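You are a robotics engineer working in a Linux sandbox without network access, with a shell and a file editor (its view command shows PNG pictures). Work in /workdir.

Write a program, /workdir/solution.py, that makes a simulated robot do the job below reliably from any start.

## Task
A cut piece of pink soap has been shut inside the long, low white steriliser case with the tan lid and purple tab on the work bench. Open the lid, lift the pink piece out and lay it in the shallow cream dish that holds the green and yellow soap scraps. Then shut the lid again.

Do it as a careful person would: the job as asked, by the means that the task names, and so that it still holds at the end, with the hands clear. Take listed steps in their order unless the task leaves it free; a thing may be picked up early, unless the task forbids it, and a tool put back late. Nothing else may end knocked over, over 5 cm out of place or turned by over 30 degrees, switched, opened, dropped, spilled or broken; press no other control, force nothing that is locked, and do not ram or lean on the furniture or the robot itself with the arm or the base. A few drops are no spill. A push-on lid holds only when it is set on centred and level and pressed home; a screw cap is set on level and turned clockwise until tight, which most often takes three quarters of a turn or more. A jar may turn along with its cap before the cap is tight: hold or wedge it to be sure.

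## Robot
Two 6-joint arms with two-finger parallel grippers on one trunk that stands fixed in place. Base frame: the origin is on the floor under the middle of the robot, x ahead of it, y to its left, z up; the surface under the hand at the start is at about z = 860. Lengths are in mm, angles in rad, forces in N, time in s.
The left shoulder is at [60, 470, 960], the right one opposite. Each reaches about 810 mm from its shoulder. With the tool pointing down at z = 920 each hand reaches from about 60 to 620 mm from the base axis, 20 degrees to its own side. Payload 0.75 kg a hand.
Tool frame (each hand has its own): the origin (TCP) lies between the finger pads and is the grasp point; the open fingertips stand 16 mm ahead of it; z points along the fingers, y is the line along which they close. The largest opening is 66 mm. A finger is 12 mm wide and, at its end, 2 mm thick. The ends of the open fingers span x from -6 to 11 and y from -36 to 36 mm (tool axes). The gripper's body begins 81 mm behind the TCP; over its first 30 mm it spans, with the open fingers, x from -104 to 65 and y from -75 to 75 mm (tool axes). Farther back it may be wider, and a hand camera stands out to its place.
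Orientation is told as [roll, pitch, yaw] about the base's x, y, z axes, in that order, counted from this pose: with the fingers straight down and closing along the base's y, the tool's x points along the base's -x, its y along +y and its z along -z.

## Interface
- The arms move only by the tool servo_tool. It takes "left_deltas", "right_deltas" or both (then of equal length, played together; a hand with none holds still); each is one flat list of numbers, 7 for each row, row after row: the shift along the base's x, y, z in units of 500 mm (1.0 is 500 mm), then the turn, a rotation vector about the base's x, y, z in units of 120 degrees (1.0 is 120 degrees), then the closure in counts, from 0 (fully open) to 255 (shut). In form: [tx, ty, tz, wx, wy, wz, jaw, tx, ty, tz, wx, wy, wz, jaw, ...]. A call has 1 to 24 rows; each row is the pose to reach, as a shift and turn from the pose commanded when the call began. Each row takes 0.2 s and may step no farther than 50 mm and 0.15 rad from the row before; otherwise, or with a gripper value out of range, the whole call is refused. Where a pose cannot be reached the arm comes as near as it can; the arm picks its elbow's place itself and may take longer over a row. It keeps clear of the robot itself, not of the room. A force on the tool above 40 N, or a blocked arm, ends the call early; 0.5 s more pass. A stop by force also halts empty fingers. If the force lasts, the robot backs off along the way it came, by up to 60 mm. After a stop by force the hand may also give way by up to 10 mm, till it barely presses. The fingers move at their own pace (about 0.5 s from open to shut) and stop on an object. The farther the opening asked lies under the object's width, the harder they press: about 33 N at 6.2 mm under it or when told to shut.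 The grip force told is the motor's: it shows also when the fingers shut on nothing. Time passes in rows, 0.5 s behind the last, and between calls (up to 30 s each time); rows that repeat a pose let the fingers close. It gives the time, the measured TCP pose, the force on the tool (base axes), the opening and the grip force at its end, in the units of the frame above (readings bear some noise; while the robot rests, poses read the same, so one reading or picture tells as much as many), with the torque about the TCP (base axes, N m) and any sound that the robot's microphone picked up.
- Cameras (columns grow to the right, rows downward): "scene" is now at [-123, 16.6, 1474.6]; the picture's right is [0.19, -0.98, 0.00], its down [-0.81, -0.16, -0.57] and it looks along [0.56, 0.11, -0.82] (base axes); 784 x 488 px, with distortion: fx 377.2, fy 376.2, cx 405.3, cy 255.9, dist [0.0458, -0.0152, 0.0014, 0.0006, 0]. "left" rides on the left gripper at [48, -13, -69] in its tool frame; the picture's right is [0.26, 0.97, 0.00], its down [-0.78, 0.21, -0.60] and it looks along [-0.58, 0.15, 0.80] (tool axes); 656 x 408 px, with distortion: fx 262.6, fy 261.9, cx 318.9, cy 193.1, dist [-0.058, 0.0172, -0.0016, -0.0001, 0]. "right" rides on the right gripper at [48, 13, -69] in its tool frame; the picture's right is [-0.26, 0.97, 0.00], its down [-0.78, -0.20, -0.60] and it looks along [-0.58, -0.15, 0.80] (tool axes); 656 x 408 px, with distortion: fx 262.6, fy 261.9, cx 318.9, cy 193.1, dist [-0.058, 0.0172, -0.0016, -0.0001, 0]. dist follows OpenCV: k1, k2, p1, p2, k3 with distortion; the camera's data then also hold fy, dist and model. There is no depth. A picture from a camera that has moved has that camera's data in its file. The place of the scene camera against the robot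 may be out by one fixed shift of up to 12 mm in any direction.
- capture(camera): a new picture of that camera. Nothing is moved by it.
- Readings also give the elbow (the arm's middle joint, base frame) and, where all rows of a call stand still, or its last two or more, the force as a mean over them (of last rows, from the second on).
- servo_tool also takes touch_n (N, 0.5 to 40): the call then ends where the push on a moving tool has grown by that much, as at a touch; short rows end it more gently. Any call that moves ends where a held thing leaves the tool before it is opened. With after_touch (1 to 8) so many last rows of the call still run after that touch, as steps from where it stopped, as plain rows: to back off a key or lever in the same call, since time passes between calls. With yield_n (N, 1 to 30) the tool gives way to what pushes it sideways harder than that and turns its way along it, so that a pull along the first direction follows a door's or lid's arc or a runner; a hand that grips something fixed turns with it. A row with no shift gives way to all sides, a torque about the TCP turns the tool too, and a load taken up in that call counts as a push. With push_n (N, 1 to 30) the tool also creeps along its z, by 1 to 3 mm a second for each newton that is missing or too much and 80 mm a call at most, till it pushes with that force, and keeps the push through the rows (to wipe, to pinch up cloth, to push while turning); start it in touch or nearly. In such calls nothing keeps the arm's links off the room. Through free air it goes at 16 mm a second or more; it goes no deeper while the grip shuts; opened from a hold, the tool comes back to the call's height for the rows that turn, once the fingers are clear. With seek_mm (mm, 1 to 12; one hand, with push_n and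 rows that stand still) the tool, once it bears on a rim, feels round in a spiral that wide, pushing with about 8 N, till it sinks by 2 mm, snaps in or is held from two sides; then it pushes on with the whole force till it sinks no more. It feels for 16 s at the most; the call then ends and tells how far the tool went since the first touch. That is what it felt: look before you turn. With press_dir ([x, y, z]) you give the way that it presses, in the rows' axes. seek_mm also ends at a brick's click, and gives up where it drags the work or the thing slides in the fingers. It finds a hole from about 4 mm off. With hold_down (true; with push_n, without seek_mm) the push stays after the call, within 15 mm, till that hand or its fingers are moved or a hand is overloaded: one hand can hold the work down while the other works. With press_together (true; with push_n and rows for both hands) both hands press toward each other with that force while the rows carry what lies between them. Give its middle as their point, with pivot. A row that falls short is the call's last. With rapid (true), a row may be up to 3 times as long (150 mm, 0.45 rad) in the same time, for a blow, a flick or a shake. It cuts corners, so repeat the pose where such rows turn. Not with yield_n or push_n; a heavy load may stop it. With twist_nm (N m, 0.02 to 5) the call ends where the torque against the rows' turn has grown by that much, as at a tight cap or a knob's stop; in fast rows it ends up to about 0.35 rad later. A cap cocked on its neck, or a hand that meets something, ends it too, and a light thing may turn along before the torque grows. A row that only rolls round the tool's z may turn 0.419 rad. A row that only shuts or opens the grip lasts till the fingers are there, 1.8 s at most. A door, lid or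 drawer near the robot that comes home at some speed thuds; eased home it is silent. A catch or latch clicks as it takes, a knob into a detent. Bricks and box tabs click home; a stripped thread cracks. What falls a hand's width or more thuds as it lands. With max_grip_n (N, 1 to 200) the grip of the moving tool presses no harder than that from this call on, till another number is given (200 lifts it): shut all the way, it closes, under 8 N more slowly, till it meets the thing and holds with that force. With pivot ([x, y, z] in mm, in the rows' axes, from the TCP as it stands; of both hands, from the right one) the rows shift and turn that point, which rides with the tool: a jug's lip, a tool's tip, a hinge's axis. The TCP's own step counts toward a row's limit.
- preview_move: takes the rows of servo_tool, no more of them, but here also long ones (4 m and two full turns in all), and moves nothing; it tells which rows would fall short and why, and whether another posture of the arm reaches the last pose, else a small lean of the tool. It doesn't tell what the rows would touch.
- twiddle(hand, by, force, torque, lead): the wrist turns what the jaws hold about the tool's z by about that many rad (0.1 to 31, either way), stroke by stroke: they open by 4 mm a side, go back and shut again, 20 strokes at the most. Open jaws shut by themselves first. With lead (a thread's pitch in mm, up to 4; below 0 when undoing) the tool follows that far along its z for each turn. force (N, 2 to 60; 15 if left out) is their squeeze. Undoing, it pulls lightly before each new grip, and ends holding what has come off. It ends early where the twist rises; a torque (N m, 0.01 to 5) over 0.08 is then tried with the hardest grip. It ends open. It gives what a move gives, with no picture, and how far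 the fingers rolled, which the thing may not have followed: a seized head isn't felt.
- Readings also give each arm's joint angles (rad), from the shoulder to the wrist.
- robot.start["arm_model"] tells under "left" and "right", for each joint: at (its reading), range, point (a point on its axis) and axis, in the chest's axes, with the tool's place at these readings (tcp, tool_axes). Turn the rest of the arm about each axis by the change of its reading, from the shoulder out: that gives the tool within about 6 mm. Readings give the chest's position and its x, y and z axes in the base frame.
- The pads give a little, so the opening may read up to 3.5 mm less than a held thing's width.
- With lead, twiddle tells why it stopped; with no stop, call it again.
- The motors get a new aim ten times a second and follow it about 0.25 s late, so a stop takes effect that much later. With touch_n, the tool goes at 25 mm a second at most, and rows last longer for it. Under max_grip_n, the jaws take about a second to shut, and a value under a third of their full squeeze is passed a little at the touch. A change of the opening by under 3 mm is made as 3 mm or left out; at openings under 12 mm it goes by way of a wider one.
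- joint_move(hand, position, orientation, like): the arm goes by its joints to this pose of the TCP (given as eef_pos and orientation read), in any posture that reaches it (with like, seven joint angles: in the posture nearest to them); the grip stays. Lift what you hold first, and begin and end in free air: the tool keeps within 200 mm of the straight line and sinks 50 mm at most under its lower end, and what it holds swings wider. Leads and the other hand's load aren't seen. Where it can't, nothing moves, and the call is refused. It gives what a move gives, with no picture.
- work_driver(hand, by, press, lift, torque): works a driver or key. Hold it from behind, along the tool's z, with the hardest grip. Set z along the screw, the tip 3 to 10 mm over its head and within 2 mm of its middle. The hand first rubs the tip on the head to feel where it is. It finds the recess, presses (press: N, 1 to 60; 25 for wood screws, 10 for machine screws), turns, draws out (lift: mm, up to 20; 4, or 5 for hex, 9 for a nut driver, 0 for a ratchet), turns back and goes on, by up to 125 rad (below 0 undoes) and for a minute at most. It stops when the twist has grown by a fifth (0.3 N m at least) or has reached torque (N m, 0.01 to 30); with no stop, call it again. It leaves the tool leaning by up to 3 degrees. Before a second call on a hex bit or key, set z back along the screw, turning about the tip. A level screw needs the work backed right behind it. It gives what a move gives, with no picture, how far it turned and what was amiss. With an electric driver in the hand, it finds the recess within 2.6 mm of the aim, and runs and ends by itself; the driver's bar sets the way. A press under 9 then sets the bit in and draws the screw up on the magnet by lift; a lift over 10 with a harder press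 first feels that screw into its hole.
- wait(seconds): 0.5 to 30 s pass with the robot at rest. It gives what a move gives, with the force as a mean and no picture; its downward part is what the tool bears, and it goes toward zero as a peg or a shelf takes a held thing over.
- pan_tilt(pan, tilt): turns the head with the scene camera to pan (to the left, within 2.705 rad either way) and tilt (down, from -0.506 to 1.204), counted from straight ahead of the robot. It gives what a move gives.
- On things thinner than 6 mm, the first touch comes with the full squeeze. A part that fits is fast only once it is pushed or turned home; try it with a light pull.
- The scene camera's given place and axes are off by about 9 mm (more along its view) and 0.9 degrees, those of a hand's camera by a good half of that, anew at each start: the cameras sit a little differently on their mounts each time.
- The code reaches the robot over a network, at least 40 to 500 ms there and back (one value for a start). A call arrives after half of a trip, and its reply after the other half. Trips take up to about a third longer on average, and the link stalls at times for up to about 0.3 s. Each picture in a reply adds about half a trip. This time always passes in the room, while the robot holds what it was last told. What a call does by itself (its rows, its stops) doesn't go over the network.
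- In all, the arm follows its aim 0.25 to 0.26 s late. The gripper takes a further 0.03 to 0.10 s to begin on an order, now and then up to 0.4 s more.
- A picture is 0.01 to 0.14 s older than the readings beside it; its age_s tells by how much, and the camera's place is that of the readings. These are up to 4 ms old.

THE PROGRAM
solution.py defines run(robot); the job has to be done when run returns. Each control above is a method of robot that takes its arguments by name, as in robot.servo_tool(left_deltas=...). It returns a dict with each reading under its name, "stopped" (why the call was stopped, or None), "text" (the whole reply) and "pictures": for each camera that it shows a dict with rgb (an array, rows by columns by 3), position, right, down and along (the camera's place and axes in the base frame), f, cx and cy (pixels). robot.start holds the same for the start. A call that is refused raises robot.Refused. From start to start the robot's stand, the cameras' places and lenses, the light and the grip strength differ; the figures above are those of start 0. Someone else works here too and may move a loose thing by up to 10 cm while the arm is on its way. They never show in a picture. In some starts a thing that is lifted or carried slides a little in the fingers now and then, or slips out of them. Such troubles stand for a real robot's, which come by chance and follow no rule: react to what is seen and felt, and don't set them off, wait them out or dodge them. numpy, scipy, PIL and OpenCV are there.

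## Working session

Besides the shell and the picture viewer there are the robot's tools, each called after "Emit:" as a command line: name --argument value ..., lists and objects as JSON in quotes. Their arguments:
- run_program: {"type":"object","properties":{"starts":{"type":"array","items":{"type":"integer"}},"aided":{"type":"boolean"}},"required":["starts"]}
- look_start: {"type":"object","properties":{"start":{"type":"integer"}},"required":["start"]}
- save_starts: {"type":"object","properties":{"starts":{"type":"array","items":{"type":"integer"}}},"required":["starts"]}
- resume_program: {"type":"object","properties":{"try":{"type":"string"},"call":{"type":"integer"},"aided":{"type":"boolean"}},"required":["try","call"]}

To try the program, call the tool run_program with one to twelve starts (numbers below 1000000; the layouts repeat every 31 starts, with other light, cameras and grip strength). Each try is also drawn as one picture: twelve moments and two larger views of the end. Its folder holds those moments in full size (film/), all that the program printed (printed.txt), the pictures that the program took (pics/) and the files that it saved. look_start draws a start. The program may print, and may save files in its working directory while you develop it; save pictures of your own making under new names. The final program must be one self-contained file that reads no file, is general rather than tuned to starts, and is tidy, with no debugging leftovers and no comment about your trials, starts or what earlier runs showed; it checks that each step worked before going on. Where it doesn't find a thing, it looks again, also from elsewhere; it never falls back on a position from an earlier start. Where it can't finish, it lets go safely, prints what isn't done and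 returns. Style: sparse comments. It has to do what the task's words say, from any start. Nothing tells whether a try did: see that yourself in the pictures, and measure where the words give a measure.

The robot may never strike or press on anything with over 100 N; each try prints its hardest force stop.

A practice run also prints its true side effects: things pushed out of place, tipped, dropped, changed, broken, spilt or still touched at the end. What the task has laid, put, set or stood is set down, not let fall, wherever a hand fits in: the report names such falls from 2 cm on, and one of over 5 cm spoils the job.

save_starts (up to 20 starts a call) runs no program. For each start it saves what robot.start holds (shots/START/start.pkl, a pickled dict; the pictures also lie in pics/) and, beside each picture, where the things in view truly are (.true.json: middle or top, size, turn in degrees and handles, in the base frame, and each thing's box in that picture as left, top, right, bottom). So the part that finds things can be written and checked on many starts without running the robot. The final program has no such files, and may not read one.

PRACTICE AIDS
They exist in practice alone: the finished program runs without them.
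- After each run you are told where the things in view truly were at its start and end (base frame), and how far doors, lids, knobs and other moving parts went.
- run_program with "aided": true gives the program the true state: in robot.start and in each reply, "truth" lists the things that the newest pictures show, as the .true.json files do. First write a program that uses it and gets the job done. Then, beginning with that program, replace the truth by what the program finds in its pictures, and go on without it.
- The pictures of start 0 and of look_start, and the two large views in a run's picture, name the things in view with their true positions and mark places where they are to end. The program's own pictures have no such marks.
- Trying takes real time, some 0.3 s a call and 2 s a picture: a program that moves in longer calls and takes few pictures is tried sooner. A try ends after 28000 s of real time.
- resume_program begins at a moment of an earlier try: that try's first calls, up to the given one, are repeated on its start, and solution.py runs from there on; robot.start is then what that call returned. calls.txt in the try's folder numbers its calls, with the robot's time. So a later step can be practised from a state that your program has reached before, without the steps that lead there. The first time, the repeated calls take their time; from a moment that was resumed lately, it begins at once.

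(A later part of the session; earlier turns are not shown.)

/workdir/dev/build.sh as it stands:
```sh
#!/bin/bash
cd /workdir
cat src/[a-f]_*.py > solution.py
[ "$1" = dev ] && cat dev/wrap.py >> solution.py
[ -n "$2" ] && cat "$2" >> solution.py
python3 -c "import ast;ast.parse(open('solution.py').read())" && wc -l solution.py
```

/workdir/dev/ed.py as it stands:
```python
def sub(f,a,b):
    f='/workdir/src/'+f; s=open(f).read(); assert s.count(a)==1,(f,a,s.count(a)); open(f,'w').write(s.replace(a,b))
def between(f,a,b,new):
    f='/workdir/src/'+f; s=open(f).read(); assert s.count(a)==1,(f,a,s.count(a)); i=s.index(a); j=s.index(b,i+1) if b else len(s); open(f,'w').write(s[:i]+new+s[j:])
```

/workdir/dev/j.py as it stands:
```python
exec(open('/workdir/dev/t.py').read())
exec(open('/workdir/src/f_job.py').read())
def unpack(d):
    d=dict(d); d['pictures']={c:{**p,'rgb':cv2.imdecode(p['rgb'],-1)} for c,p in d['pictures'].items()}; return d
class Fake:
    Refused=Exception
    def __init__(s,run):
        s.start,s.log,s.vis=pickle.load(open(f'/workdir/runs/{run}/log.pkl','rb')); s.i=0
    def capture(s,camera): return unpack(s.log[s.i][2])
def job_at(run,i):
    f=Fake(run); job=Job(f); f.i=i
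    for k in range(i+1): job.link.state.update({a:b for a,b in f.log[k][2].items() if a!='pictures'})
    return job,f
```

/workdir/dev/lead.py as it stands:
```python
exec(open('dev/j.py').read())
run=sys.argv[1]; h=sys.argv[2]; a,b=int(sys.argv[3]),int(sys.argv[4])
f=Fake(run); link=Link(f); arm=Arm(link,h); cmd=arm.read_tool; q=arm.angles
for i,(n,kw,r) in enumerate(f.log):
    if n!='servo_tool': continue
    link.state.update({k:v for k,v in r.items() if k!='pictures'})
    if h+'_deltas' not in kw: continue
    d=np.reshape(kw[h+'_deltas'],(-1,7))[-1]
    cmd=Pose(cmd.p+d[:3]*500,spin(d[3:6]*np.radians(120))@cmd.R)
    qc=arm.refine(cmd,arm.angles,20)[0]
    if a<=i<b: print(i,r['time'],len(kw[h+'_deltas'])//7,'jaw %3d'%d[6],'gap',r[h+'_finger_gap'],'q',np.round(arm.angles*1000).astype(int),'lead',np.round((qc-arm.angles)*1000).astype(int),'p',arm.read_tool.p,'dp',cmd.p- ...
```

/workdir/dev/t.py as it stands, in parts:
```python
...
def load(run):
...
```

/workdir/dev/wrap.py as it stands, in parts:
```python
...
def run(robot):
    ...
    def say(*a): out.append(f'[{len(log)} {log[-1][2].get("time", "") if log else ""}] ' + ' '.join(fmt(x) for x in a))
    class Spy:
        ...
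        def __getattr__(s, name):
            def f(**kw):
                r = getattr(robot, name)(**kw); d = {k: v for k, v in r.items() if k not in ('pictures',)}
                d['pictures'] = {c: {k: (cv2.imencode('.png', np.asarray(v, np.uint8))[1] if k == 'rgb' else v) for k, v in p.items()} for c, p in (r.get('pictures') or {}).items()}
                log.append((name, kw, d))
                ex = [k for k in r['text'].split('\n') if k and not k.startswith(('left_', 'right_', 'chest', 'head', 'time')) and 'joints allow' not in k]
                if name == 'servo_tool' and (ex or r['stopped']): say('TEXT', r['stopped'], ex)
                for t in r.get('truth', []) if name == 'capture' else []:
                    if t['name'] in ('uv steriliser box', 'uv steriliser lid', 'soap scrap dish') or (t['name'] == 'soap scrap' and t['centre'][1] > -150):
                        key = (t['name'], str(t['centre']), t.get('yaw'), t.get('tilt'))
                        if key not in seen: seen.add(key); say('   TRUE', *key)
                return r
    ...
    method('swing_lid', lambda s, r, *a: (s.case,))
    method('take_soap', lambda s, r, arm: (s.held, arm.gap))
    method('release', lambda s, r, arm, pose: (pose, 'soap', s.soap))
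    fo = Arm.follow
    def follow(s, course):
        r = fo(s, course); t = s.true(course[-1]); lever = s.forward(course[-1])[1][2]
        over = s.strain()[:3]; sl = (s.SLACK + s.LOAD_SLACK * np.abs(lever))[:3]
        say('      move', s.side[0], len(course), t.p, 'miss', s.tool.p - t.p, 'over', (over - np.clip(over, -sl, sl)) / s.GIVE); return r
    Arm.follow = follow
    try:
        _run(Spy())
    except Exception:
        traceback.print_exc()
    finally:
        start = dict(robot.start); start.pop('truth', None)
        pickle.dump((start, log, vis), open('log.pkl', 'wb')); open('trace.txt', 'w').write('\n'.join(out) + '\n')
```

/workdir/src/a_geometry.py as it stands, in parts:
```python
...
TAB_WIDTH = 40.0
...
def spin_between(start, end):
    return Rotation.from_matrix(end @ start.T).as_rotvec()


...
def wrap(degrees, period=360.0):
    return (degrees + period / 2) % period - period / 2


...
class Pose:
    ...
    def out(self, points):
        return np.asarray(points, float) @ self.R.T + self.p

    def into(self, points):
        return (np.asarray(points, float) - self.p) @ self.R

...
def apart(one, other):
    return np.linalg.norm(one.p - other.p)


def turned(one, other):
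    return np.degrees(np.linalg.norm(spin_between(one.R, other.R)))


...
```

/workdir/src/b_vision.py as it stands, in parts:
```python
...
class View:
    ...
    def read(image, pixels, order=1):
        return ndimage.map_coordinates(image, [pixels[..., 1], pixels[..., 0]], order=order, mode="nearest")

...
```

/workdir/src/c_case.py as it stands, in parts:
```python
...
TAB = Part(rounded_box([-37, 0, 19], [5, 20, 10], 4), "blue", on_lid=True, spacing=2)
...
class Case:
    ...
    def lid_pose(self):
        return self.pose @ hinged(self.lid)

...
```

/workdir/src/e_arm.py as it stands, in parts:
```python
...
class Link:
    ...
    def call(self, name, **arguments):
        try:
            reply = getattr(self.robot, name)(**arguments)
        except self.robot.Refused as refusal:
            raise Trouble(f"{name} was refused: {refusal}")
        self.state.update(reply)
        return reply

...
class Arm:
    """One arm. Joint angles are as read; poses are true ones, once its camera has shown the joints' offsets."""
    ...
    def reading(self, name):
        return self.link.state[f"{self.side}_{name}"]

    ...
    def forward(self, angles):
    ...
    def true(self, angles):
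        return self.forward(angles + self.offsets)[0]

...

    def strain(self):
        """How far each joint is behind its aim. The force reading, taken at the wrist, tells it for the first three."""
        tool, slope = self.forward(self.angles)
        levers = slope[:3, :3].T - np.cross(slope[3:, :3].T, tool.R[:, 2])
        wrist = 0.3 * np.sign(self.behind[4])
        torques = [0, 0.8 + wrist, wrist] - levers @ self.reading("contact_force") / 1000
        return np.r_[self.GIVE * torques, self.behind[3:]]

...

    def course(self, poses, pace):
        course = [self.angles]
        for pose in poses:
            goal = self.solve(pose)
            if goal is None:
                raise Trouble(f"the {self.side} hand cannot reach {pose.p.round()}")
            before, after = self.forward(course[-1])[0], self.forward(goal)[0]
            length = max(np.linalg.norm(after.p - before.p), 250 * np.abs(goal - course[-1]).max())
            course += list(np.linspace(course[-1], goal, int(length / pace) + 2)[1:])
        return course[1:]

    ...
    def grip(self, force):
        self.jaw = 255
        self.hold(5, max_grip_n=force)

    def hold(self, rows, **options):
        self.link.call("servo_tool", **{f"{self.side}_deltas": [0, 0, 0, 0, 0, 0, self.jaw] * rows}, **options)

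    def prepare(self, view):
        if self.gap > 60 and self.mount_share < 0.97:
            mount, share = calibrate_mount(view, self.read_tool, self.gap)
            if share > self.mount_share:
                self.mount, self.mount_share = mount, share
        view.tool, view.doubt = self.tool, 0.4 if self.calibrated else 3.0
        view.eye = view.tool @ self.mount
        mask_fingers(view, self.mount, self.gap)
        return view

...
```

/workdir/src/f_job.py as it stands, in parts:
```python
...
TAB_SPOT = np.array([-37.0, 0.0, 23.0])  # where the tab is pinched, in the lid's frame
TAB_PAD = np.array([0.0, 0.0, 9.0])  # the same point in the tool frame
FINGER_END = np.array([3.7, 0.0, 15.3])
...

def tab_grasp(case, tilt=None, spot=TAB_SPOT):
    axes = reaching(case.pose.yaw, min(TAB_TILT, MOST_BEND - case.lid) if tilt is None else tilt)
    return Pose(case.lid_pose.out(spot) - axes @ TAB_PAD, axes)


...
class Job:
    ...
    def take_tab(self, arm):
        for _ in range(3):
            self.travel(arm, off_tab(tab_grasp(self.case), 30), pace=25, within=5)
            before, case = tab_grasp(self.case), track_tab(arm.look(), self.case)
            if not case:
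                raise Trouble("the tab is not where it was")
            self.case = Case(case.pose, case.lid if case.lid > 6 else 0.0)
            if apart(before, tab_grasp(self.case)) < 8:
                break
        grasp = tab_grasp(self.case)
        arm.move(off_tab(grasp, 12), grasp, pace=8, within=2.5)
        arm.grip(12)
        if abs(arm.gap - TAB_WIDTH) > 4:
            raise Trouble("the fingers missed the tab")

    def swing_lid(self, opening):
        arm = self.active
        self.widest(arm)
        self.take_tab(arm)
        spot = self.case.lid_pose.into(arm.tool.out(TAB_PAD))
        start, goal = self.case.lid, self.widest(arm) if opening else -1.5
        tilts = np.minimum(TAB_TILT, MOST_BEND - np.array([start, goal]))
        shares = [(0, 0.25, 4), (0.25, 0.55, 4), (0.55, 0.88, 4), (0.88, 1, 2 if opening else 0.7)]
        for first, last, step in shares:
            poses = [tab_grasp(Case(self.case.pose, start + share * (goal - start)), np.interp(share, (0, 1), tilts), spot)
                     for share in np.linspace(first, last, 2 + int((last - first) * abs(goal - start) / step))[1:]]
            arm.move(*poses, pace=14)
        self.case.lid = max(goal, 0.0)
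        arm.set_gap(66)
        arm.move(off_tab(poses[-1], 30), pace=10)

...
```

```bash
cd /workdir && cat > /tmp/e2.py <<'E'
exec(open('/workdir/dev/ed.py').read())
f='e_arm.py'
between(f,'    def strain(self):','    def course(self','''    def softness(self, angles):
        """How far the joints sag under their aims here, and how far friction can keep them behind."""
        lever = self.forward(angles)[1][2]
        return self.SAG * lever, self.SLACK + self.LOAD_SLACK * np.abs(lever)

    def pushed(self):
        """How far a touch keeps the joints behind: what the force at the wrist has beyond the friction."""
        tool, slope = self.forward(self.angles)
        levers = slope[:3, :3].T - np.cross(slope[3:, :3].T, tool.R[:, 2])
        lag = np.r_[self.GIVE * ([0, 0.8, 0] - levers @ self.reading("contact_force") / 1000), 0, 0, 0]
        friction = self.softness(self.angles)[1] + 0.002
        return lag - np.clip(lag, -friction, friction)

    def play(self, aims, **options):
        """Ask the joints for these angles, from the first on, in rows of allowed length. True if not stopped."""
        poses = [self.forward(aims[0])[0]]
        for start, end in zip(aims, aims[1:]):
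            goal = self.forward(end)[0]
            rows = 1 + int(max(apart(poses[-1], goal) / 46, turned(poses[-1], goal) / 8))
            poses += [self.forward(aim)[0] for aim in np.linspace(start, end, rows + 1)[1:]]
        for first in range(0, len(poses) - 1, 24):
            origin, *ahead = poses[first:first + 25]
            rows = [np.r_[(pose.p - origin.p) / 500, spin_between(origin.R, pose.R) / np.radians(120), self.jaw]
                    for pose in ahead]
            reply = self.link.call("servo_tool", **{f"{self.side}_deltas": np.ravel(rows).tolist()}, **options)
            sag, slack = self.softness(self.angles)
            if reply["stopped"]:
                self.behind = -sag
                return False
        self.behind = np.clip(aims[-1] - sag - self.angles, -slack, slack) + self.pushed()
        return True

    def aims(self, course):
        """What to ask of the joints along a course, so that neither sag nor friction keeps them off it."""
        last, behind = self.angles, self.behind
        aims = [last + self.softness(last)[0] + behind]
        for angles in course:
            sag, slack = self.softness(angles)
            moving = np.abs(angles - last) > 0.0006
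            lead = np.where(moving, np.sign(angles - last) * slack, np.clip(behind, -slack, slack))
            if np.abs(lead - behind).max() > 0.01:
                aims.append(aims[-1] + lead - behind)
            aims.append(angles + sag + lead)
            last, behind = np.where(moving, angles, last), lead
        return aims

    def follow(self, course):
        """True if the course was played to its end. With a nearly straight elbow friction alone may stop it."""
        for _ in range(4):
            if self.play(self.aims(course)):
                return True
            if self.angles[2] > 0.95:
                break
            nearest = np.linalg.norm(np.array(course) - self.angles, axis=1).argmin()
            course = course[nearest:][::-2][::-1]
        return False

''')
between(f,'    def hold(self, rows','    def prepare(self','''    def hold(self, rows, **options):
        """Stand still with the joints unloaded, so that the fingers' work does not shake them on."""
        rest = self.angles + self.softness(self.angles)[0]
        self.play([rest + self.behind] + [rest] * rows, **options)

''')
f='f_job.py'
sub(f,'''def tab_grasp(case, tilt=None, spot=TAB_SPOT):''','''def tab_grasp(case, tilt=None, spot=TAB_SPOT, pad=TAB_PAD):''')
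sub(f,'case.lid_pose.out(spot) - axes @ TAB_PAD','case.lid_pose.out(spot) - axes @ pad')
sub(f,'''        spot = self.case.lid_pose.into(arm.tool.out(TAB_PAD))
''','''        behind_pads = arm.gap < TAB_WIDTH - 1.5
        pivot = self.case.lid_pose.out(TAB_SPOT) if behind_pads else arm.tool.out(TAB_PAD)
        spot, pad = self.case.lid_pose.into(pivot), arm.tool.into(pivot)
''')
sub(f,'np.interp(share, (0, 1), tilts), spot)','np.interp(share, (0, 1), tilts), spot, pad)')
sub(f,'[0.0, 0.0, 9.0]','[0.0, 0.0, 9.7]')
sub(f,'grasp, pace=8, within=2.5)\n        arm.grip(12)\n        if abs(arm.gap - TAB','grasp, pace=11, within=2.5)\n        arm.grip(12)\n        if abs(arm.gap - TAB')
w=open('/workdir/dev/wrap.py').read()
a=w.index("        r = fo(s, course);"); b=w.index("    Arm.follow = follow")
w=w[:a]+"""        r = fo(s, course); t = s.true(course[-1])
        say('      move', s.side[0], len(course), t.p, 'miss', s.tool.p - t.p, 'push', s.pushed()[:3] / s.GIVE, 'q3 %.2f' % s.angles[2]); return r
"""+w[b:]
w=w.replace("and 'joints allow' not in k]","and 'joints allow' not in k and 'stops so far' not in k]")
open('/workdir/dev/wrap.py','w').write(w)
E
python3 /tmp/e2.py && dev/build.sh dev
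```

```text
1415 solution.py
```

Emit:
run_program --starts '[2,7,6,8]' --aided true

```text
start 2: the program ran to its end; ended at 221 s after 120 calls; force stops 1, the hardest at 40 N; side effects: none; picture: runs/016_start2/film.png
truly, at the start (base frame, mm): uv steriliser lid middle [480.0, 100.0, 939.0], turned to -0.0 degrees (shut 0.0, open 105.0); soap scrap dish middle [420.0, -170.0, 867.0], turned 90.0 degrees; uv steriliser start button middle [407.0, 25.0, 934.0], slid to -0.0 (shut 0.0, open 3.0); uv steriliser box middle [466.0, 100.0, 897.0], turned -90.0 degrees; soap scrap middle [420.0, -170.0, 868.0], turned -93.0 degrees; soap scrap middle [417.0, -220.0, 868.0], turned -85.0 degrees; uv steriliser box cord middle [580.0, 75.0, 877.0]; rechargeable battery middle [620.0, -100.0, 870.0], turned -177.0 degrees; rechargeable battery middle [620.0, -55.0, 870.0], turned -174.0 degrees; rechargeable battery middle [620.0, -145.0, 870.0], turned -180.0 degrees; battery tray middle [620.0, -100.0, 868.0], turned -90.0 degrees
truly, at the end (base frame, mm): uv steriliser lid middle [472.0, 100.0, 939.0], turned to -0.0 degrees (shut 0.0, open 105.0); soap scrap middle [424.0, -123.0, 868.0], turned 89.0 degrees; soap scrap dish middle [420.0, -170.0, 867.0], turned 90.0 degrees; soap scrap middle [417.0, -220.0, 868.0], turned -85.0 degrees; soap scrap middle [420.0, -170.0, 868.0], turned -93.0 degrees; spent battery box middle [600.0, -440.0, 882.0], turned -94.0 degrees; nine-volt battery middle [600.0, 460.0, 868.0], turned -100.0 degrees; uv steriliser box middle [458.0, 100.0, 897.0], turned -90.0 degrees; reading glasses middle [600.0, 300.0, 868.0], turned 98.0 degrees; battery middle [590.0, -255.0, 867.0], turned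 95.0 degrees; smoke detector test button middle [609.0, 609.0, 896.0], slid to -0.0 (shut 0.0, open 3.0)
truly, parts that move: uv steriliser lid turns from 0 (shut) to 105 (open) degrees: -0 at the start, -0 to 81.6 on the way, -0 at the end; uv steriliser start button slides from 0 (shut) to 3 (open) mm: -0 at the start, -0 to -0 on the way, -0 at the end; smoke detector test button slides from 0 (shut) to 3 (open) mm: -0 at the start, -0 to -0 on the way, -0 at the end; ultrasonic cleaner start button slides from 0 (shut) to 3 (open) mm: -0 at the start, -0 to -0 on the way, -0 at the end; bench inner left top drawer slides from 0 (shut) to 347 (open) mm: 0 at the start, 0 to 0 on the way, 0 at the end; bench inner right top drawer slides from 0 (shut) to 347 (open) mm: 0 at the start, 0 to 0 on the way, 0 at the end; battery test button slides from 0 (shut) to 3 (open) mm: -0 at the start, -0 to -0 on the way, -0 at the end; bench inner left second drawer slides from 0 (shut) to 347 (open) mm: 0 at the start, 0 to 0 on the way, 0 at the end
While trying to open the lid: the fingers missed the tab
While trying to open the lid: the fingers missed the tab
While trying to shut the lid: the fingers missed the tab

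start 7: the program ran to its end; ended at 271 s after 133 calls; force stops 0; side effects: none; picture: runs/016_start7/film.png
truly, at the start (base frame, mm): uv steriliser lid middle [430.0, 50.0, 939.0], turned to -0.0 degrees (shut 0.0, open 105.0); soap scrap dish middle [370.0, -220.0, 867.0], turned 90.0 degrees; uv steriliser start button middle [357.0, -25.0, 934.0], slid to -0.0 (shut 0.0, open 3.0); uv steriliser box middle [416.0, 50.0, 897.0], turned -90.0 degrees; soap scrap middle [370.0, -220.0, 868.0], turned -93.0 degrees; soap scrap middle [367.0, -270.0, 868.0], turned -85.0 degrees; uv steriliser box cord middle [530.0, 25.0, 877.0]; rechargeable battery middle [570.0, -105.0, 870.0], turned -174.0 degrees; rechargeable battery middle [570.0, -150.0, 870.0], turned -177.0 degrees; battery tray middle [570.0, -150.0, 868.0], turned -90.0 degrees; rechargeable battery middle [570.0, -195.0, 870.0], turned -180.0 degrees; reading glasses middle [550.0, 250.0, 868.0], turned 98.0 degrees; battery middle [540.0, -305.0, 867.0], turned 95.0 degrees; baby soother middle [610.0, -15.0, 878.0], turned 110.0 degrees
truly, at the end (base frame, mm): uv steriliser lid middle [431.0, 50.0, 939.0], turned to -0.0 degrees (shut 0.0, open 105.0); soap scrap middle [374.0, -174.0, 868.0], turned 90.0 degrees; soap scrap dish middle [370.0, -220.0, 867.0], turned 90.0 degrees; soap scrap middle [367.0, -270.0, 868.0], turned -85.0 degrees; soap scrap middle [370.0, -220.0, 868.0], turned -93.0 degrees; nine-volt battery middle [550.0, 410.0, 868.0], turned -100.0 degrees; spent battery box middle [550.0, -490.0, 882.0], turned -94.0 degrees; smoke detector test button middle [559.0, 559.0, 896.0], slid to -0.0 (shut 0.0, open 3.0); battery middle [540.0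, -305.0, 867.0], turned 95.0 degrees; reading glasses middle [550.0, 250.0, 868.0], turned 98.0 degrees; smoke detector middle [588.0, 554.0, 878.0], turned -100.0 degrees; smoke detector battery flap middle [608.0, 550.0, 899.0], turned to -0.0 degrees (shut 0.0, open 110.0); uv steriliser start button middle [357.0, -24.0, 934.0], slid to -0.0 (shut 0.0, open 3.0); bench inner right top drawer middle [425.0, -440.0, 706.0], slid to 0.0 (shut 0.0, open 347.0)
truly, parts that move: uv steriliser lid turns from 0 (shut) to 105 (open) degrees: -0 at the start, -0 to 78.2 on the way, -0 at the end; uv steriliser start button slides from 0 (shut) to 3 (open) mm: -0 at the start, -0 to -0 on the way, -0 at the end; smoke detector test button slides from 0 (shut) to 3 (open) mm: -0 at the start, -0 to -0 on the way, -0 at the end; smoke detector battery flap turns from 0 (shut) to 110 (open) degrees: -0 at the start, -0 to -0 on the way, -0 at the end; bench inner right top drawer slides from 0 (shut) to 347 (open) mm: 0 at the start, 0 to 0 on the way, 0 at the end; bench inner left top drawer slides from 0 (shut) to 347 (open) mm: 0 at the start, 0 to 0 on the way, 0 at the end; ultrasonic cleaner start button slides from 0 (shut) to 3 (open) mm: -0 at the start, -0 to -0 on the way, -0 at the end; battery test button slides from 0 (shut) to 3 (open) mm: -0 at the start, -0 to -0 on the way, -0 at the end
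While trying to open the lid: the fingers missed the tab
While trying to open the lid: the fingers missed the tab
While trying to shut the lid: the fingers missed the tab
While trying to shut the lid: the fingers missed the tab
While trying to shut the lid: the fingers missed the tab

start 6: the program ran to its end; ended at 211 s after 120 calls; force stops 0; side effects: none; picture: runs/016_start6/film.png
truly, at the start (base frame, mm): uv steriliser lid middle [430.0, 100.0, 939.0], turned to -0.0 degrees (shut 0.0, open 105.0); soap scrap dish middle [370.0, -170.0, 867.0], turned 90.0 degrees; uv steriliser start button middle [357.0, 25.0, 934.0], slid to -0.0 (shut 0.0, open 3.0); uv steriliser box middle [416.0, 100.0, 897.0], turned -90.0 degrees; spent battery box middle [550.0, -440.0, 882.0], turned -94.0 degrees; uv steriliser box cord middle [530.0, 75.0, 877.0]; soap scrap middle [367.0, -220.0, 868.0], turned -85.0 degrees; reading glasses middle [550.0, 300.0, 868.0], turned 98.0 degrees; soap scrap middle [370.0, -170.0, 868.0], turned -93.0 degrees; link bracelet middle [610.0, 165.0, 865.0], turned 90.0 degrees; ultrasonic cleaner start button middle [675.0, 302.0, 980.0], slid to -0.0 (shut 0.0, open 3.0); battery middle [540.0, -255.0, 867.0], turned 95.0 degrees; furred tap aerator middle [625.0, 230.0, 866.0], turned 90.0 degrees
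truly, at the end (base frame, mm): uv steriliser lid middle [430.0, 100.0, 939.0], turned to -0.0 degrees (shut 0.0, open 105.0); soap scrap middle [380.0, -124.0, 868.0], turned 89.0 degrees; soap scrap dish middle [371.0, -170.0, 867.0], turned 90.0 degrees; soap scrap middle [368.0, -220.0, 868.0], turned -85.0 degrees; soap scrap middle [371.0, -170.0, 868.0], turned -93.0 degrees; spent battery box middle [550.0, -440.0, 882.0], turned -94.0 degrees; nine-volt battery middle [550.0, 460.0, 868.0], turned -100.0 degrees; reading glasses middle [550.0, 300.0, 868.0], turned 98.0 degrees; battery middle [540.0, -255.0, 867.0], turned 95.0 degrees; smoke detector test button middle [559.0, 609.0, 896.0], slid to -0.0 (shut 0.0, open 3.0); uv steriliser box middle [416.0, 100.0, 897.0], turned -90.0 degrees; smoke detector middle [588.0, 604.0, 878.0], turned -100.0 degrees; ultrasonic cleaner start button middle [675.0, 302.0, 980.0], slid to -0.0 (shut 0.0, open 3.0); smoke detector battery flap middle [608.0, 600.0, 899.0], turned to -0.0 degrees (shut 0.0, open 110.0); uv steriliser start button middle [357.0, 25.0, 934.0], slid to -0.0 (shut 0.0, open 3.0); bench inner right top drawer middle [425.0, -390.0, 706.0], slid to 0.0 (shut 0.0, open 347.0)
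truly, parts that move: uv steriliser lid turns from 0 (shut) to 105 (open) degrees: -0 at the start, -0 to 87.8 on the way, -0 at the end; uv steriliser start button slides from 0 (shut) to 3 (open) mm: -0 at the start, -0 to -0 on the way, -0 at the end; ultrasonic cleaner start button slides from 0 (shut) to 3 (open) mm: -0 at the start, -0 to -0 on the way, -0 at the end; smoke detector test button slides from 0 (shut) to 3 (open) mm: -0 at the start, -0 to -0 on the way, -0 at the end; smoke detector battery flap turns from 0 (shut) to 110 (open) degrees: -0 at the start, -0 to -0 on the way, -0 at the end; bench inner right top drawer slides from 0 (shut) to 347 (open) mm: 0 at the start, 0 to 0 on the way, 0 at the end; bench inner left top drawer slides from 0 (shut) to 347 (open) mm: 0 at the start, 0 to 0 on the way, 0 at the end; bench inner left second drawer slides from 0 (shut) to 347 (open) mm: 0 at the start, 0 to 0 on the way, 0 at the end
While trying to open the lid: the fingers missed the tab
While trying to open the lid: the fingers missed the tab
While trying to shut the lid: the fingers missed the tab

start 8: the program ran to its end; ended at 204 s after 112 calls; force stops 0; side effects: none; picture: runs/016_start8/film.png
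truly, at the start (base frame, mm): uv steriliser lid middle [480.0, 100.0, 939.0], turned to -0.0 degrees (shut 0.0, open 105.0); soap scrap dish middle [420.0, -170.0, 867.0], turned 90.0 degrees; uv steriliser start button middle [407.0, 25.0, 934.0], slid to -0.0 (shut 0.0, open 3.0); uv steriliser box middle [466.0, 100.0, 897.0], turned -90.0 degrees; soap scrap middle [420.0, -170.0, 868.0], turned -93.0 degrees; soap scrap middle [417.0, -220.0, 868.0], turned -85.0 degrees; uv steriliser box cord middle [580.0, 75.0, 877.0]; rechargeable battery middle [620.0, -55.0, 870.0], turned -174.0 degrees; rechargeable battery middle [620.0, -100.0, 870.0], turned -177.0 degrees
truly, at the end (base frame, mm): uv steriliser lid middle [480.0, 100.0, 939.0], turned to -0.0 degrees (shut 0.0, open 105.0); soap scrap middle [421.0, -123.0, 868.0], turned 90.0 degrees; soap scrap dish middle [420.0, -170.0, 867.0], turned 90.0 degrees; soap scrap middle [417.0, -220.0, 868.0], turned -85.0 degrees; soap scrap middle [420.0, -170.0, 868.0], turned -93.0 degrees; nine-volt battery middle [600.0, 460.0, 868.0], turned -100.0 degrees; spent battery box middle [600.0, -440.0, 882.0], turned -94.0 degrees; reading glasses middle [600.0, 300.0, 868.0], turned 98.0 degrees; uv steriliser box middle [466.0, 100.0, 897.0], turned -90.0 degrees; battery middle [590.0, -255.0, 867.0], turned 95.0 degrees; smoke detector test button middle [609.0, 609.0, 896.0], slid to -0.0 (shut 0.0, open 3.0)
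truly, parts that move: uv steriliser lid turns from 0 (shut) to 105 (open) degrees: -0 at the start, -0 to 81.6 on the way, -0 at the end; uv steriliser start button slides from 0 (shut) to 3 (open) mm: -0 at the start, -0 to -0 on the way, -0 at the end; smoke detector test button slides from 0 (shut) to 3 (open) mm: -0 at the start, -0 to -0 on the way, -0 at the end; ultrasonic cleaner start button slides from 0 (shut) to 3 (open) mm: -0 at the start, -0 to -0 on the way, -0 at the end; bench inner left top drawer slides from 0 (shut) to 347 (open) mm: 0 at the start, 0 to 0 on the way, 0 at the end; battery test button slides from 0 (shut) to 3 (open) mm: -0 at the start, -0 to -0 on the way, -0 at the end; bench inner right top drawer slides from 0 (shut) to 347 (open) mm: 0 at the start, 0 to 0 on the way, 0 at the end; bench inner left second drawer slides from 0 (shut) to 347 (open) mm: 0 at the start, 0 to 0 on the way, 0 at the end
While trying to shut the lid: the fingers missed the tab
While trying to shut the lid: the fingers missed the tab
While trying to shut the lid: the fingers missed the tab
```

```bash
cd /workdir && python3 dev/lead.py 016_start6 left 15 42;  python3 dev/lead.py 016_start8 left 78 112; grep -E "move|take_|swing|TEXT|track_tab" runs/016_start6/trace.txt | cut -c1-150 | sed -n '9,26p'
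```

```text
16 32.3 8 jaw   0 gap 66.0 q [ 1099   239  1628  -639  1084 -1805] lead [  1 -39  19 -15 -38  18] p [364.1 104.5 987. ] dp [ 0.4 -1.6 14. ] F [8.9, -17.3, 0.2]
18 34.5 6 jaw   0 gap 66.0 q [ 1075   276  1651  -657  1009 -1791] lead [ -6   2  19 -20 -41  22] p [375.6 102.8 964.7] dp [ 3.7 -0.7 -5. ] F [-0.3, -3.2, 6.9]
19 35.7 3 jaw   0 gap 66.0 q [ 1068   280  1650  -652  1001 -1791] lead [ -4   4   9 -19 -36  17] p [377.9 102.8 963.2] dp [ 3.8 -3.2 -2.2] F [-5.5, 6.8, 1.8]
20 37.3 5 jaw 255 gap 45.3 q [ 1067   280  1650  -651  1001 -1796] lead [ -3 -13  15 -20 -37  25] p [378.3 103.4 963.1] dp [ 3.1 -2.1  3.9] F [-1.0, -1.6, 0.0]
21 38.8 2 jaw  45 gap 54.0 q [ 1067   280  1650  -650  1001 -1797] lead [ -5 -14  16 -20 -38  23] p [378.2 103.3 963. ] dp [ 3.5 -1.5  3.9] F [1.1, -3.2, 1.9]
22 40.4 5 jaw  45 gap 54.0 q [ 1114   212  1633  -622  1105 -1817] lead [  4 -39  10 -17 -33  21] p [354.5 105.6 995.2] dp [ 0.4 -3.1 17.2] F [1.9, -0.6, -9.4]
23 42.5 7 jaw  45 gap 54.0 q [  928   384  1037  -491  1362 -2222] lead [ -3 -11  23  -6 -41  13] p [ 451.7  100.4 1096. ] dp [ 3.5 -1.3  0.6] F [-13.5, 16.2, -10.8]
24 43.5 2 jaw   0 gap 66.0 q [  927   384  1036  -485  1364 -2226] lead [ -1 -29  31 -10 -46  18] p [ 451.2  100.2 1095.7] dp [1.4 0.1 8.5] F [-0.7, -1.0, -0.6]
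26 46.8 8 jaw   0 gap 66.0 q [ 1099   243  1624  -640  1081 -1807] lead [  3 -37  20 -17 -37  21] p [365.  103.  986.7] dp [-0.2 -1.9 13.2] F [11.1, -17.3, 1.4]
28 49.0 6 jaw   0 gap 66.0 q [ 1075   276  1651  -659  1005 -1790] lead [ -5   4  16 -20 -36  25] p [375.9 102.  965. ] dp [ 3.4 -1.2 -4.6] F [-0.9, -2.0, 6.9]
29 50.3 3 jaw   0 gap 66.0 q [ 1069   279  1651  -651  1006 -1793] lead [ -3   5   5 -22 -31  22] p [377.1 103.8 963.1] dp [ 4.3 -3.5 -0.9] F [-7.9, 12.2, -1.3]
30 51.9 5 jaw 255 gap 45.0 q [ 1069   280  1650  -653  1004 -1790] lead [ -3 -13  12 -20 -33  21] p [377.8 103.5 963.2] dp [ 3.  -2.1  4.9] F [1.5, -2.9, 0.8]
31 52.9 2 jaw  46 gap 54.0 q [ 1068   280  1650  -650  1000 -1793] lead [ -3 -13  11 -25 -30  27] p [377.7 102.8 962.8] dp [ 3.8 -1.7  5.4] F [1.6, -5.3, 2.4]
32 54.5 5 jaw  46 gap 54.0 q [ 1117   211  1634  -628  1105 -1808] lead [  4 -37   5 -14 -29  18] p [354.4 105.1 996. ] dp [ 0.3 -3.7 17.5] F [2.0, 0.0, -8.8]
33 56.6 7 jaw  46 gap 54.0 q [  930   388  1029  -494  1366 -2216] lead [ -5 -12  23  -5 -40   9] p [ 451.8   99.3 1096.9] dp [ 3.7 -0.4  1.5] F [-14.1, 16.8, -10.1]
34 57.6 2 jaw   0 gap 66.0 q [  930   389  1022  -489  1371 -2221] lead [ -3 -32  31 -10 -45  17] p [ 451.4   98.8 1098.5] dp [1.8 1.5 9.5] F [-7.6, 10.2, -9.4]
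36 61.0 9 jaw   0 gap 66.0 q [ 1096   236  1622  -632  1086 -1811] lead [  4 -35  21 -26 -39  25] p [365.1 104.5 989.6] dp [ 0.4 -2.3 12.6] F [9.0, -17.6, 0.3]
38 63.2 6 jaw   0 gap 66.0 q [ 1076   278  1648  -658  1008 -1787] lead [ -3   3  20 -25 -40  23] p [375.7 101.6 965.2] dp [ 3.1 -1.2 -5.1] F [-0.5, -2.2, 6.2]
39 64.2 2 jaw   0 gap 66.0 q [ 1073   281  1653  -657  1005 -1787] lead [ -5   5  16 -20 -38  17] p [376.2 103.  962.1] dp [ 3.5 -1.5 -5. ] F [-0.2, -1.6, 6.0]
40 66.0 5 jaw 255 gap 43.8 q [ 1073   282  1655  -656  1002 -1793] lead [ -3 -14  12 -24 -34  26] p [376.  103.  960.9] dp [ 3.7 -2.   5.6] F [3.2, -9.5, 1.2]
41 68.5 9 jaw 255 gap 39.9 q [ 1028   281  1506  -543  1122 -1951] lead [ -4  -5  11 -19 -37  14] p [389.9 102.6 997.9] dp [ 5.  -1.9  1.5] F [-10.4, 14.0, -5.0]
78 150.4 2 jaw  45 gap 54.1 q [  777   691   610  -360  1446 -2390] lead [ -2 -53  78  -1 -71  20] p [ 536.3   99.  1060.8] dp [0.5 0.7 8.8] F [11.5, -12.4, 7.3]
79 152.1 5 jaw  45 gap 54.1 q [  805   662   540  -370  1549 -2396] lead [  1 -85  85   1 -69  16] p [ 515.8  100.3 1096. ] dp [-4.5  2.9 24.6] F [4.3, -2.3, -5.9]
80 153.8 5 jaw  45 gap 54.1 q [  854   513   821  -459  1388 -2300] lead [  2 -63  59  -7 -61  18] p [ 498.2   99.4 1099.3] dp [-3.1  2.  19.3] F [19.2, -20.4, 10.0]
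81 154.8 2 jaw   0 gap 66.0 q [  855   512   824  -460  1387 -2301] lead [  0 -47  50  -3 -57  15] p [ 497.8   99.4 1099.6] dp [-1.   0.7 12.7] F [-1.8, 2.2, -3.5]
83 157.8 5 jaw   0 gap 66.0 q [  800   693   520  -378  1530 -2410] lead [ -3 -50  92   6 -73  16] p [ 524.5   97.3 1086.7] dp [ 0.6 -0.1  1.8] F [-19.2, 20.4, -12.2]
85 160.6 8 jaw   0 gap 66.0 q [  783   681   649  -380  1418 -2378] lead [ -2 -37  74   1 -66  16] p [ 536.6   98.7 1055.9] dp [ 0.6 -0.5  0.2] F [4.1, -5.1, 7.2]
86 162.2 5 jaw 255 gap 45.4 q [  783   680   653  -380  1415 -2377] lead [ -1 -56  65   1 -63  14] p [ 536.7   98.9 1055.4] dp [-0.8  0.4 14.4] F [-3.1, 2.8, -5.4]
87 163.8 2 jaw  44 gap 53.9 q [  783   679   654  -378  1417 -2379] lead [ -2 -57  68  -1 -67  16] p [ 536.    98.9 1055.2] dp [-0.   0.6 14.1] F [15.3, -15.2, 8.4]
88 165.5 5 jaw  44 gap 53.9 q [  814   645   577  -388  1532 -2391] lead [  1 -85  82   3 -71  16] p [ 513.4   99.9 1095.3] dp [-4.2  2.6 25.2] F [1.3, 0.4, -6.5]
89 166.5 2 jaw   0 gap 65.9 q [  814   644   583  -388  1529 -2392] lead [ -1 -64  77   3 -68  19] p [ 513.3   99.8 1093.7] dp [-1.5  1.2 14.4] F [17.4, -17.5, 10.8]
91 169.0 3 jaw   0 gap 65.9 q [  811   632   638  -398  1467 -2378] lead [ -5 -75  79  -1 -74  19] p [ 519.3   98.5 1087.1] dp [-0.9  4.  21. ] F [21.5, -23.4, 12.2]
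93 171.3 6 jaw   0 gap 65.9 q [  791   639   725  -400  1370 -2350] lead [ -3 -24  57  -3 -61  14] p [ 533.3   99.3 1058.7] dp [ 2.4 -0.7 -2.1] F [2.0, -4.9, 7.3]
94 172.9 5 jaw 255 gap 45.5 q [  791   639   729  -396  1365 -2351] lead [ -1 -45  56  -4 -60  15] p [ 533.3   98.7 1056.9] dp [ 0.4  0.4 11.1] F [10.6, -10.2, 5.9]
95 174.0 2 jaw  44 gap 54.5 q [  791   638   735  -399  1359 -2351] lead [ -2 -44  55   2 -57  13] p [ 533.8   98.8 1056.1] dp [-0.1  0.  10.1] F [0.4, -2.5, 0.4]
96 175.6 5 jaw  44 gap 54.5 q [  819   591   695  -403  1455 -2363] lead [  5 -71  59  -5 -58  19] p [ 511.4  101.  1091.6] dp [-4.5  1.4 24.3] F [0.6, -0.4, -7.3]
97 176.7 2 jaw   0 gap 65.5 q [  821   590   683  -405  1463 -2365] lead [  1 -50  75  -1 -68  18] p [ 510.4  100.6 1095.8] dp [-1.2 -0.2  7. ] F [9.3, -9.8, 7.6]
99 178.9 3 jaw   0 gap 65.5 q [  812   634   651  -402  1449 -2376] lead [ -2 -32  58   3 -59  15] p [ 520.8   96.3 1082.7] dp [ 1.2 -1.2  2. ] F [-18.0, 19.5, -11.5]
101 181.2 6 jaw   0 gap 65.5 q [  796   641   726  -403  1370 -2349] lead [ -4 -25  61  -4 -60  19] p [ 532.1   97.7 1057.3] dp [ 2.3  0.4 -2.7] F [5.1, -7.0, 9.5]
102 183.0 5 jaw 255 gap 42.1 q [  794   641   722  -399  1372 -2354] lead [ -1 -47  61  -6 -59  21] p [ 532.2   97.7 1058. ] dp [-0.   1.  10.7] F [-6.4, 7.1, -6.4]
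103 185.3 8 jaw 255 gap 39.8 q [  854   490  1007  -444  1269 -2234] lead [  2 -55  45 -15 -52  21] p [ 492.8   98.2 1050.9] dp [-1.6  1.4 19. ] F [17.0, -19.9, 5.9]
104 187.7 8 jaw 255 gap 39.8 q [  924   385  1270  -511  1155 -2079] lead [  6 -49  39 -22 -51  20] p [ 452.7   97.7 1024.8] dp [-1.9 -0.3 16.6] F [14.6, -17.6, 3.6]
105 190.2 9 jaw 255 gap 39.8 q [  983   350  1493  -606  1014 -1901] lead [  5  -5  23 -18 -40  13] p [424.3  97.5 977.8] dp [-0.9 -3.6 -2.6] F [4.2, -4.2, 4.8]
106 194.2 16 jaw 255 gap 39.8 q [  992   354  1538  -638   973 -1863] lead [  7   3  30 -14 -46  22] p [421.   97.5 964.4] dp [-3.  -4.1 -9.1] F [4.5, -5.0, 12.1]
107 195.2 2 jaw   0 gap 65.8 q [  995   359  1538  -632   972 -1868] lead [  2 -31  19 -24 -41  25] p [419.1  95.9 961.6] dp [ 1.  -3.4 13. ] F [7.8, -12.3, -0.5]
108 196.8 5 jaw   0 gap 65.8 q [ 1021   303  1520  -603  1042 -1887] lead [  3 -38  16 -21 -42  20] p [403.9  95.6 990.7] dp [ 0.8 -3.5 17. ] F [0.9, 1.1, -7.9]
109 199.0 7 jaw   0 gap 65.8 q [  860   520   813  -461  1390 -2304] lead [ -4 -29  52   0 -60  17] p [ 497.1   95.9 1098.5] dp [ 2.1 -0.3  2. ] F [-16.1, 19.1, -11.1]
111 203.7 15 jaw   0 gap 65.8 q [  223  -416  1763    -8  1780 -2219] lead [  3 -32  35   4 -34   9] p [ 283.4  420.7 1125. ] dp [-3.4 -0.7 -3. ] F [10.4, -4.2, 6.5]
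[17 32.3]       move l 7 [364.7 100.7 990.6] miss [ 1.   1.9 -1.7] push [0. 0. 0.] q3 1.63
[18 ]   track_tab Case([421.5 100.7 933. ] y-0.3 t0.0 lid -0.0)
[19 34.5]       move l 5 [378.9 100.9 964. ] miss [-1.5 -0.   2.7] push [0.  0.3 0. ] q3 1.65
[20 35.7]       move l 2 [378.9 100.9 964. ] miss [ 0.8 -0.   1.3] push [0. 0. 0.] q3 1.65
[23 40.4]       move l 4 [ 354.2  101.8 1001.9] miss [ 1.9  1.9 -4.8] push [ 0.  -0.4 -0. ] q3 1.63
[24 42.5]       move l 6 [ 456.5  100.5 1098. ] miss [-2.5 -1.1  1. ] push [0. 0. 0.] q3 1.04
[27 46.8]       move l 7 [364.6 100.4 990.5] miss [ 2.1  0.7 -1.8] push [0.1 0.  0. ] q3 1.62
[28 ]   track_tab Case([421.4 100.8 933.1] y-0.2 t0.0 lid -0.0)
[29 49.0]       move l 5 [378.8 101.  964.1] miss [-1.1 -0.9  2.9] push [0.  0.5 0. ] q3 1.65
[30 50.3]       move l 2 [378.8 101.  964.1] miss [0.1 0.9 1. ] push [0. 0. 0.] q3 1.65
[33 54.5]       move l 4 [ 353.7  101.3 1001.7] miss [ 2.3  1.8 -3.8] push [ 0.  -0.1  0. ] q3 1.63
[34 56.6]       move l 6 [ 456.4  100.7 1098.1] miss [-2.3 -2.4  1.8] push [0. 0. 0.] q3 1.03
[37 61.0]       move l 8 [364.7 100.6 990.3] miss [2.1 2.  1.2] push [0. 0. 0.] q3 1.62
[38 ]   track_tab Case([421.2 100.7 933.1] y-0.2 t0.0 lid -0.0)
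[39 63.2]       move l 5 [378.6 100.9 964. ] miss [-1.1 -1.2  3.2] push [0.  0.1 0. ] q3 1.65
[40 64.2]       move l 2 [378.6 100.9 964. ] miss [-0.6  0.2  0.1] push [0.  0.1 0. ] q3 1.65
[41 66.0] take_tab [-0.8  0.2 -1.1] 43.8
[42 68.5]       move l 7 [ 392.7  101.  1003.3] miss [-0.8 -0.2 -3. ] push [ 0.  0. -0.] q3 1.51
```

```bash
cd /workdir && cat > /tmp/e3.py <<'E'
exec(open('/workdir/dev/ed.py').read())
f='e_arm.py'
between(f,'    def play(self, aims','    def aims(self','''    def play(self, aims, jaw=None, **options):
        """Ask the joints for these angles in turn; a new jaw counts from the second row. True if not stopped."""
        poses = [self.forward(aims[0])[0]]
        for start, end in zip(aims, aims[1:]):
            goal = self.forward(end)[0]
            rows = 1 + int(max(apart(poses[-1], goal) / 46, turned(poses[-1], goal) / 8))
            poses += [self.forward(aim)[0] for aim in np.linspace(start, end, rows + 1)[1:]]
        for first in range(0, len(poses) - 1, 24):
            origin, rows = poses[first], []
            for pose in poses[first + 1:first + 25]:
                rows += [*(pose.p - origin.p) / 500, *spin_between(origin.R, pose.R) / np.radians(120), self.jaw]
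                self.jaw = self.jaw if jaw is None else jaw
            reply = self.link.call("servo_tool", **{f"{self.side}_deltas": list(map(float, rows))}, **options)
            sag, slack = self.softness(self.angles)
            if reply["stopped"]:
                self.behind = -sag
                return False
        self.behind = np.clip(aims[-1] - sag - self.angles, -slack, slack) + self.pushed()
        return True

''')
between(f,'    def set_gap(self, gap','    def prepare(self','''    def work_fingers(self, jaw, rows, **options):
        """The joints are unloaded first, so that the fingers' work does not shake them on."""
        rest = self.angles + self.softness(self.angles)[0]
        self.play([rest + self.behind] + [rest] * rows, jaw, **options)

    def set_gap(self, gap):
        jaw = np.clip(255 * (1 - gap / 66), 0, 255)
        if abs(jaw - self.jaw) > 1:
            self.work_fingers(jaw, 3)

    def grip(self, force):
        for _ in range(3):
            self.work_fingers(255, 6, max_grip_n=force)
            if self.reading("finger_force") > force / 2:
                break

''')
E
python3 /tmp/e3.py && dev/build.sh dev; python3 - <<'E'
import pickle,glob
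for run in sorted(glob.glob('/workdir/runs/01[346]_start*')):
    s,log,v=pickle.load(open(run+'/log.pkl','rb'))
    print(run[-10:],[(r[h+'_finger_gap'],r[h+'_finger_force']) for n,k,r in log if 'max_grip_n' in k for h in ('left','right') if h+'_deltas' in k])
E
```

```text
1417 solution.py
013_start1 [(40.0, 9.6), (29.2, 9.2), (29.2, 10.1), (40.0, 9.9)]
013_start2 [(39.6, 9.3), (29.5, 9.5), (29.5, 10.1), (0.0, 25.9)]
013_start4 [(39.8, 10.2), (29.5, 10.0), (29.5, 10.1), (37.0, 9.7)]
013_start5 [(40.0, 9.3), (29.5, 9.8), (29.5, 10.2), (37.4, 9.7)]
014_start2 [(40.0, 9.5), (29.5, 10.5), (29.5, 9.8), (40.0, 9.7), (40.0, 9.6)]
014_start7 [(40.0, 9.6), (29.3, 9.7), (29.3, 10.1), (36.7, 9.7)]
016_start2 [(45.4, 0.2), (45.0, 0.0), (42.1, 0.1), (29.5, 2.9), (29.9, 1.7), (45.0, 0.0), (39.2, 0.8)]
016_start6 [(45.3, 0.1), (45.0, 0.1), (43.8, 0.1), (29.7, 8.5), (29.7, 2.5), (45.0, 0.1), (42.0, 0.1)]
016_start7 [(45.0, 0.1), (44.8, 0.0), (43.9, 0.1), (30.2, 0.0), (29.9, 1.9), (45.0, 0.1), (44.8, 0.1), (45.5, 0.0), (41.8, 0.3)]
016_start8 [(42.6, 0.0), (30.0, 0.4), (29.5, 9.3), (45.1, 0.1), (45.4, 0.0), (45.5, 0.1), (42.1, 0.1)]
```

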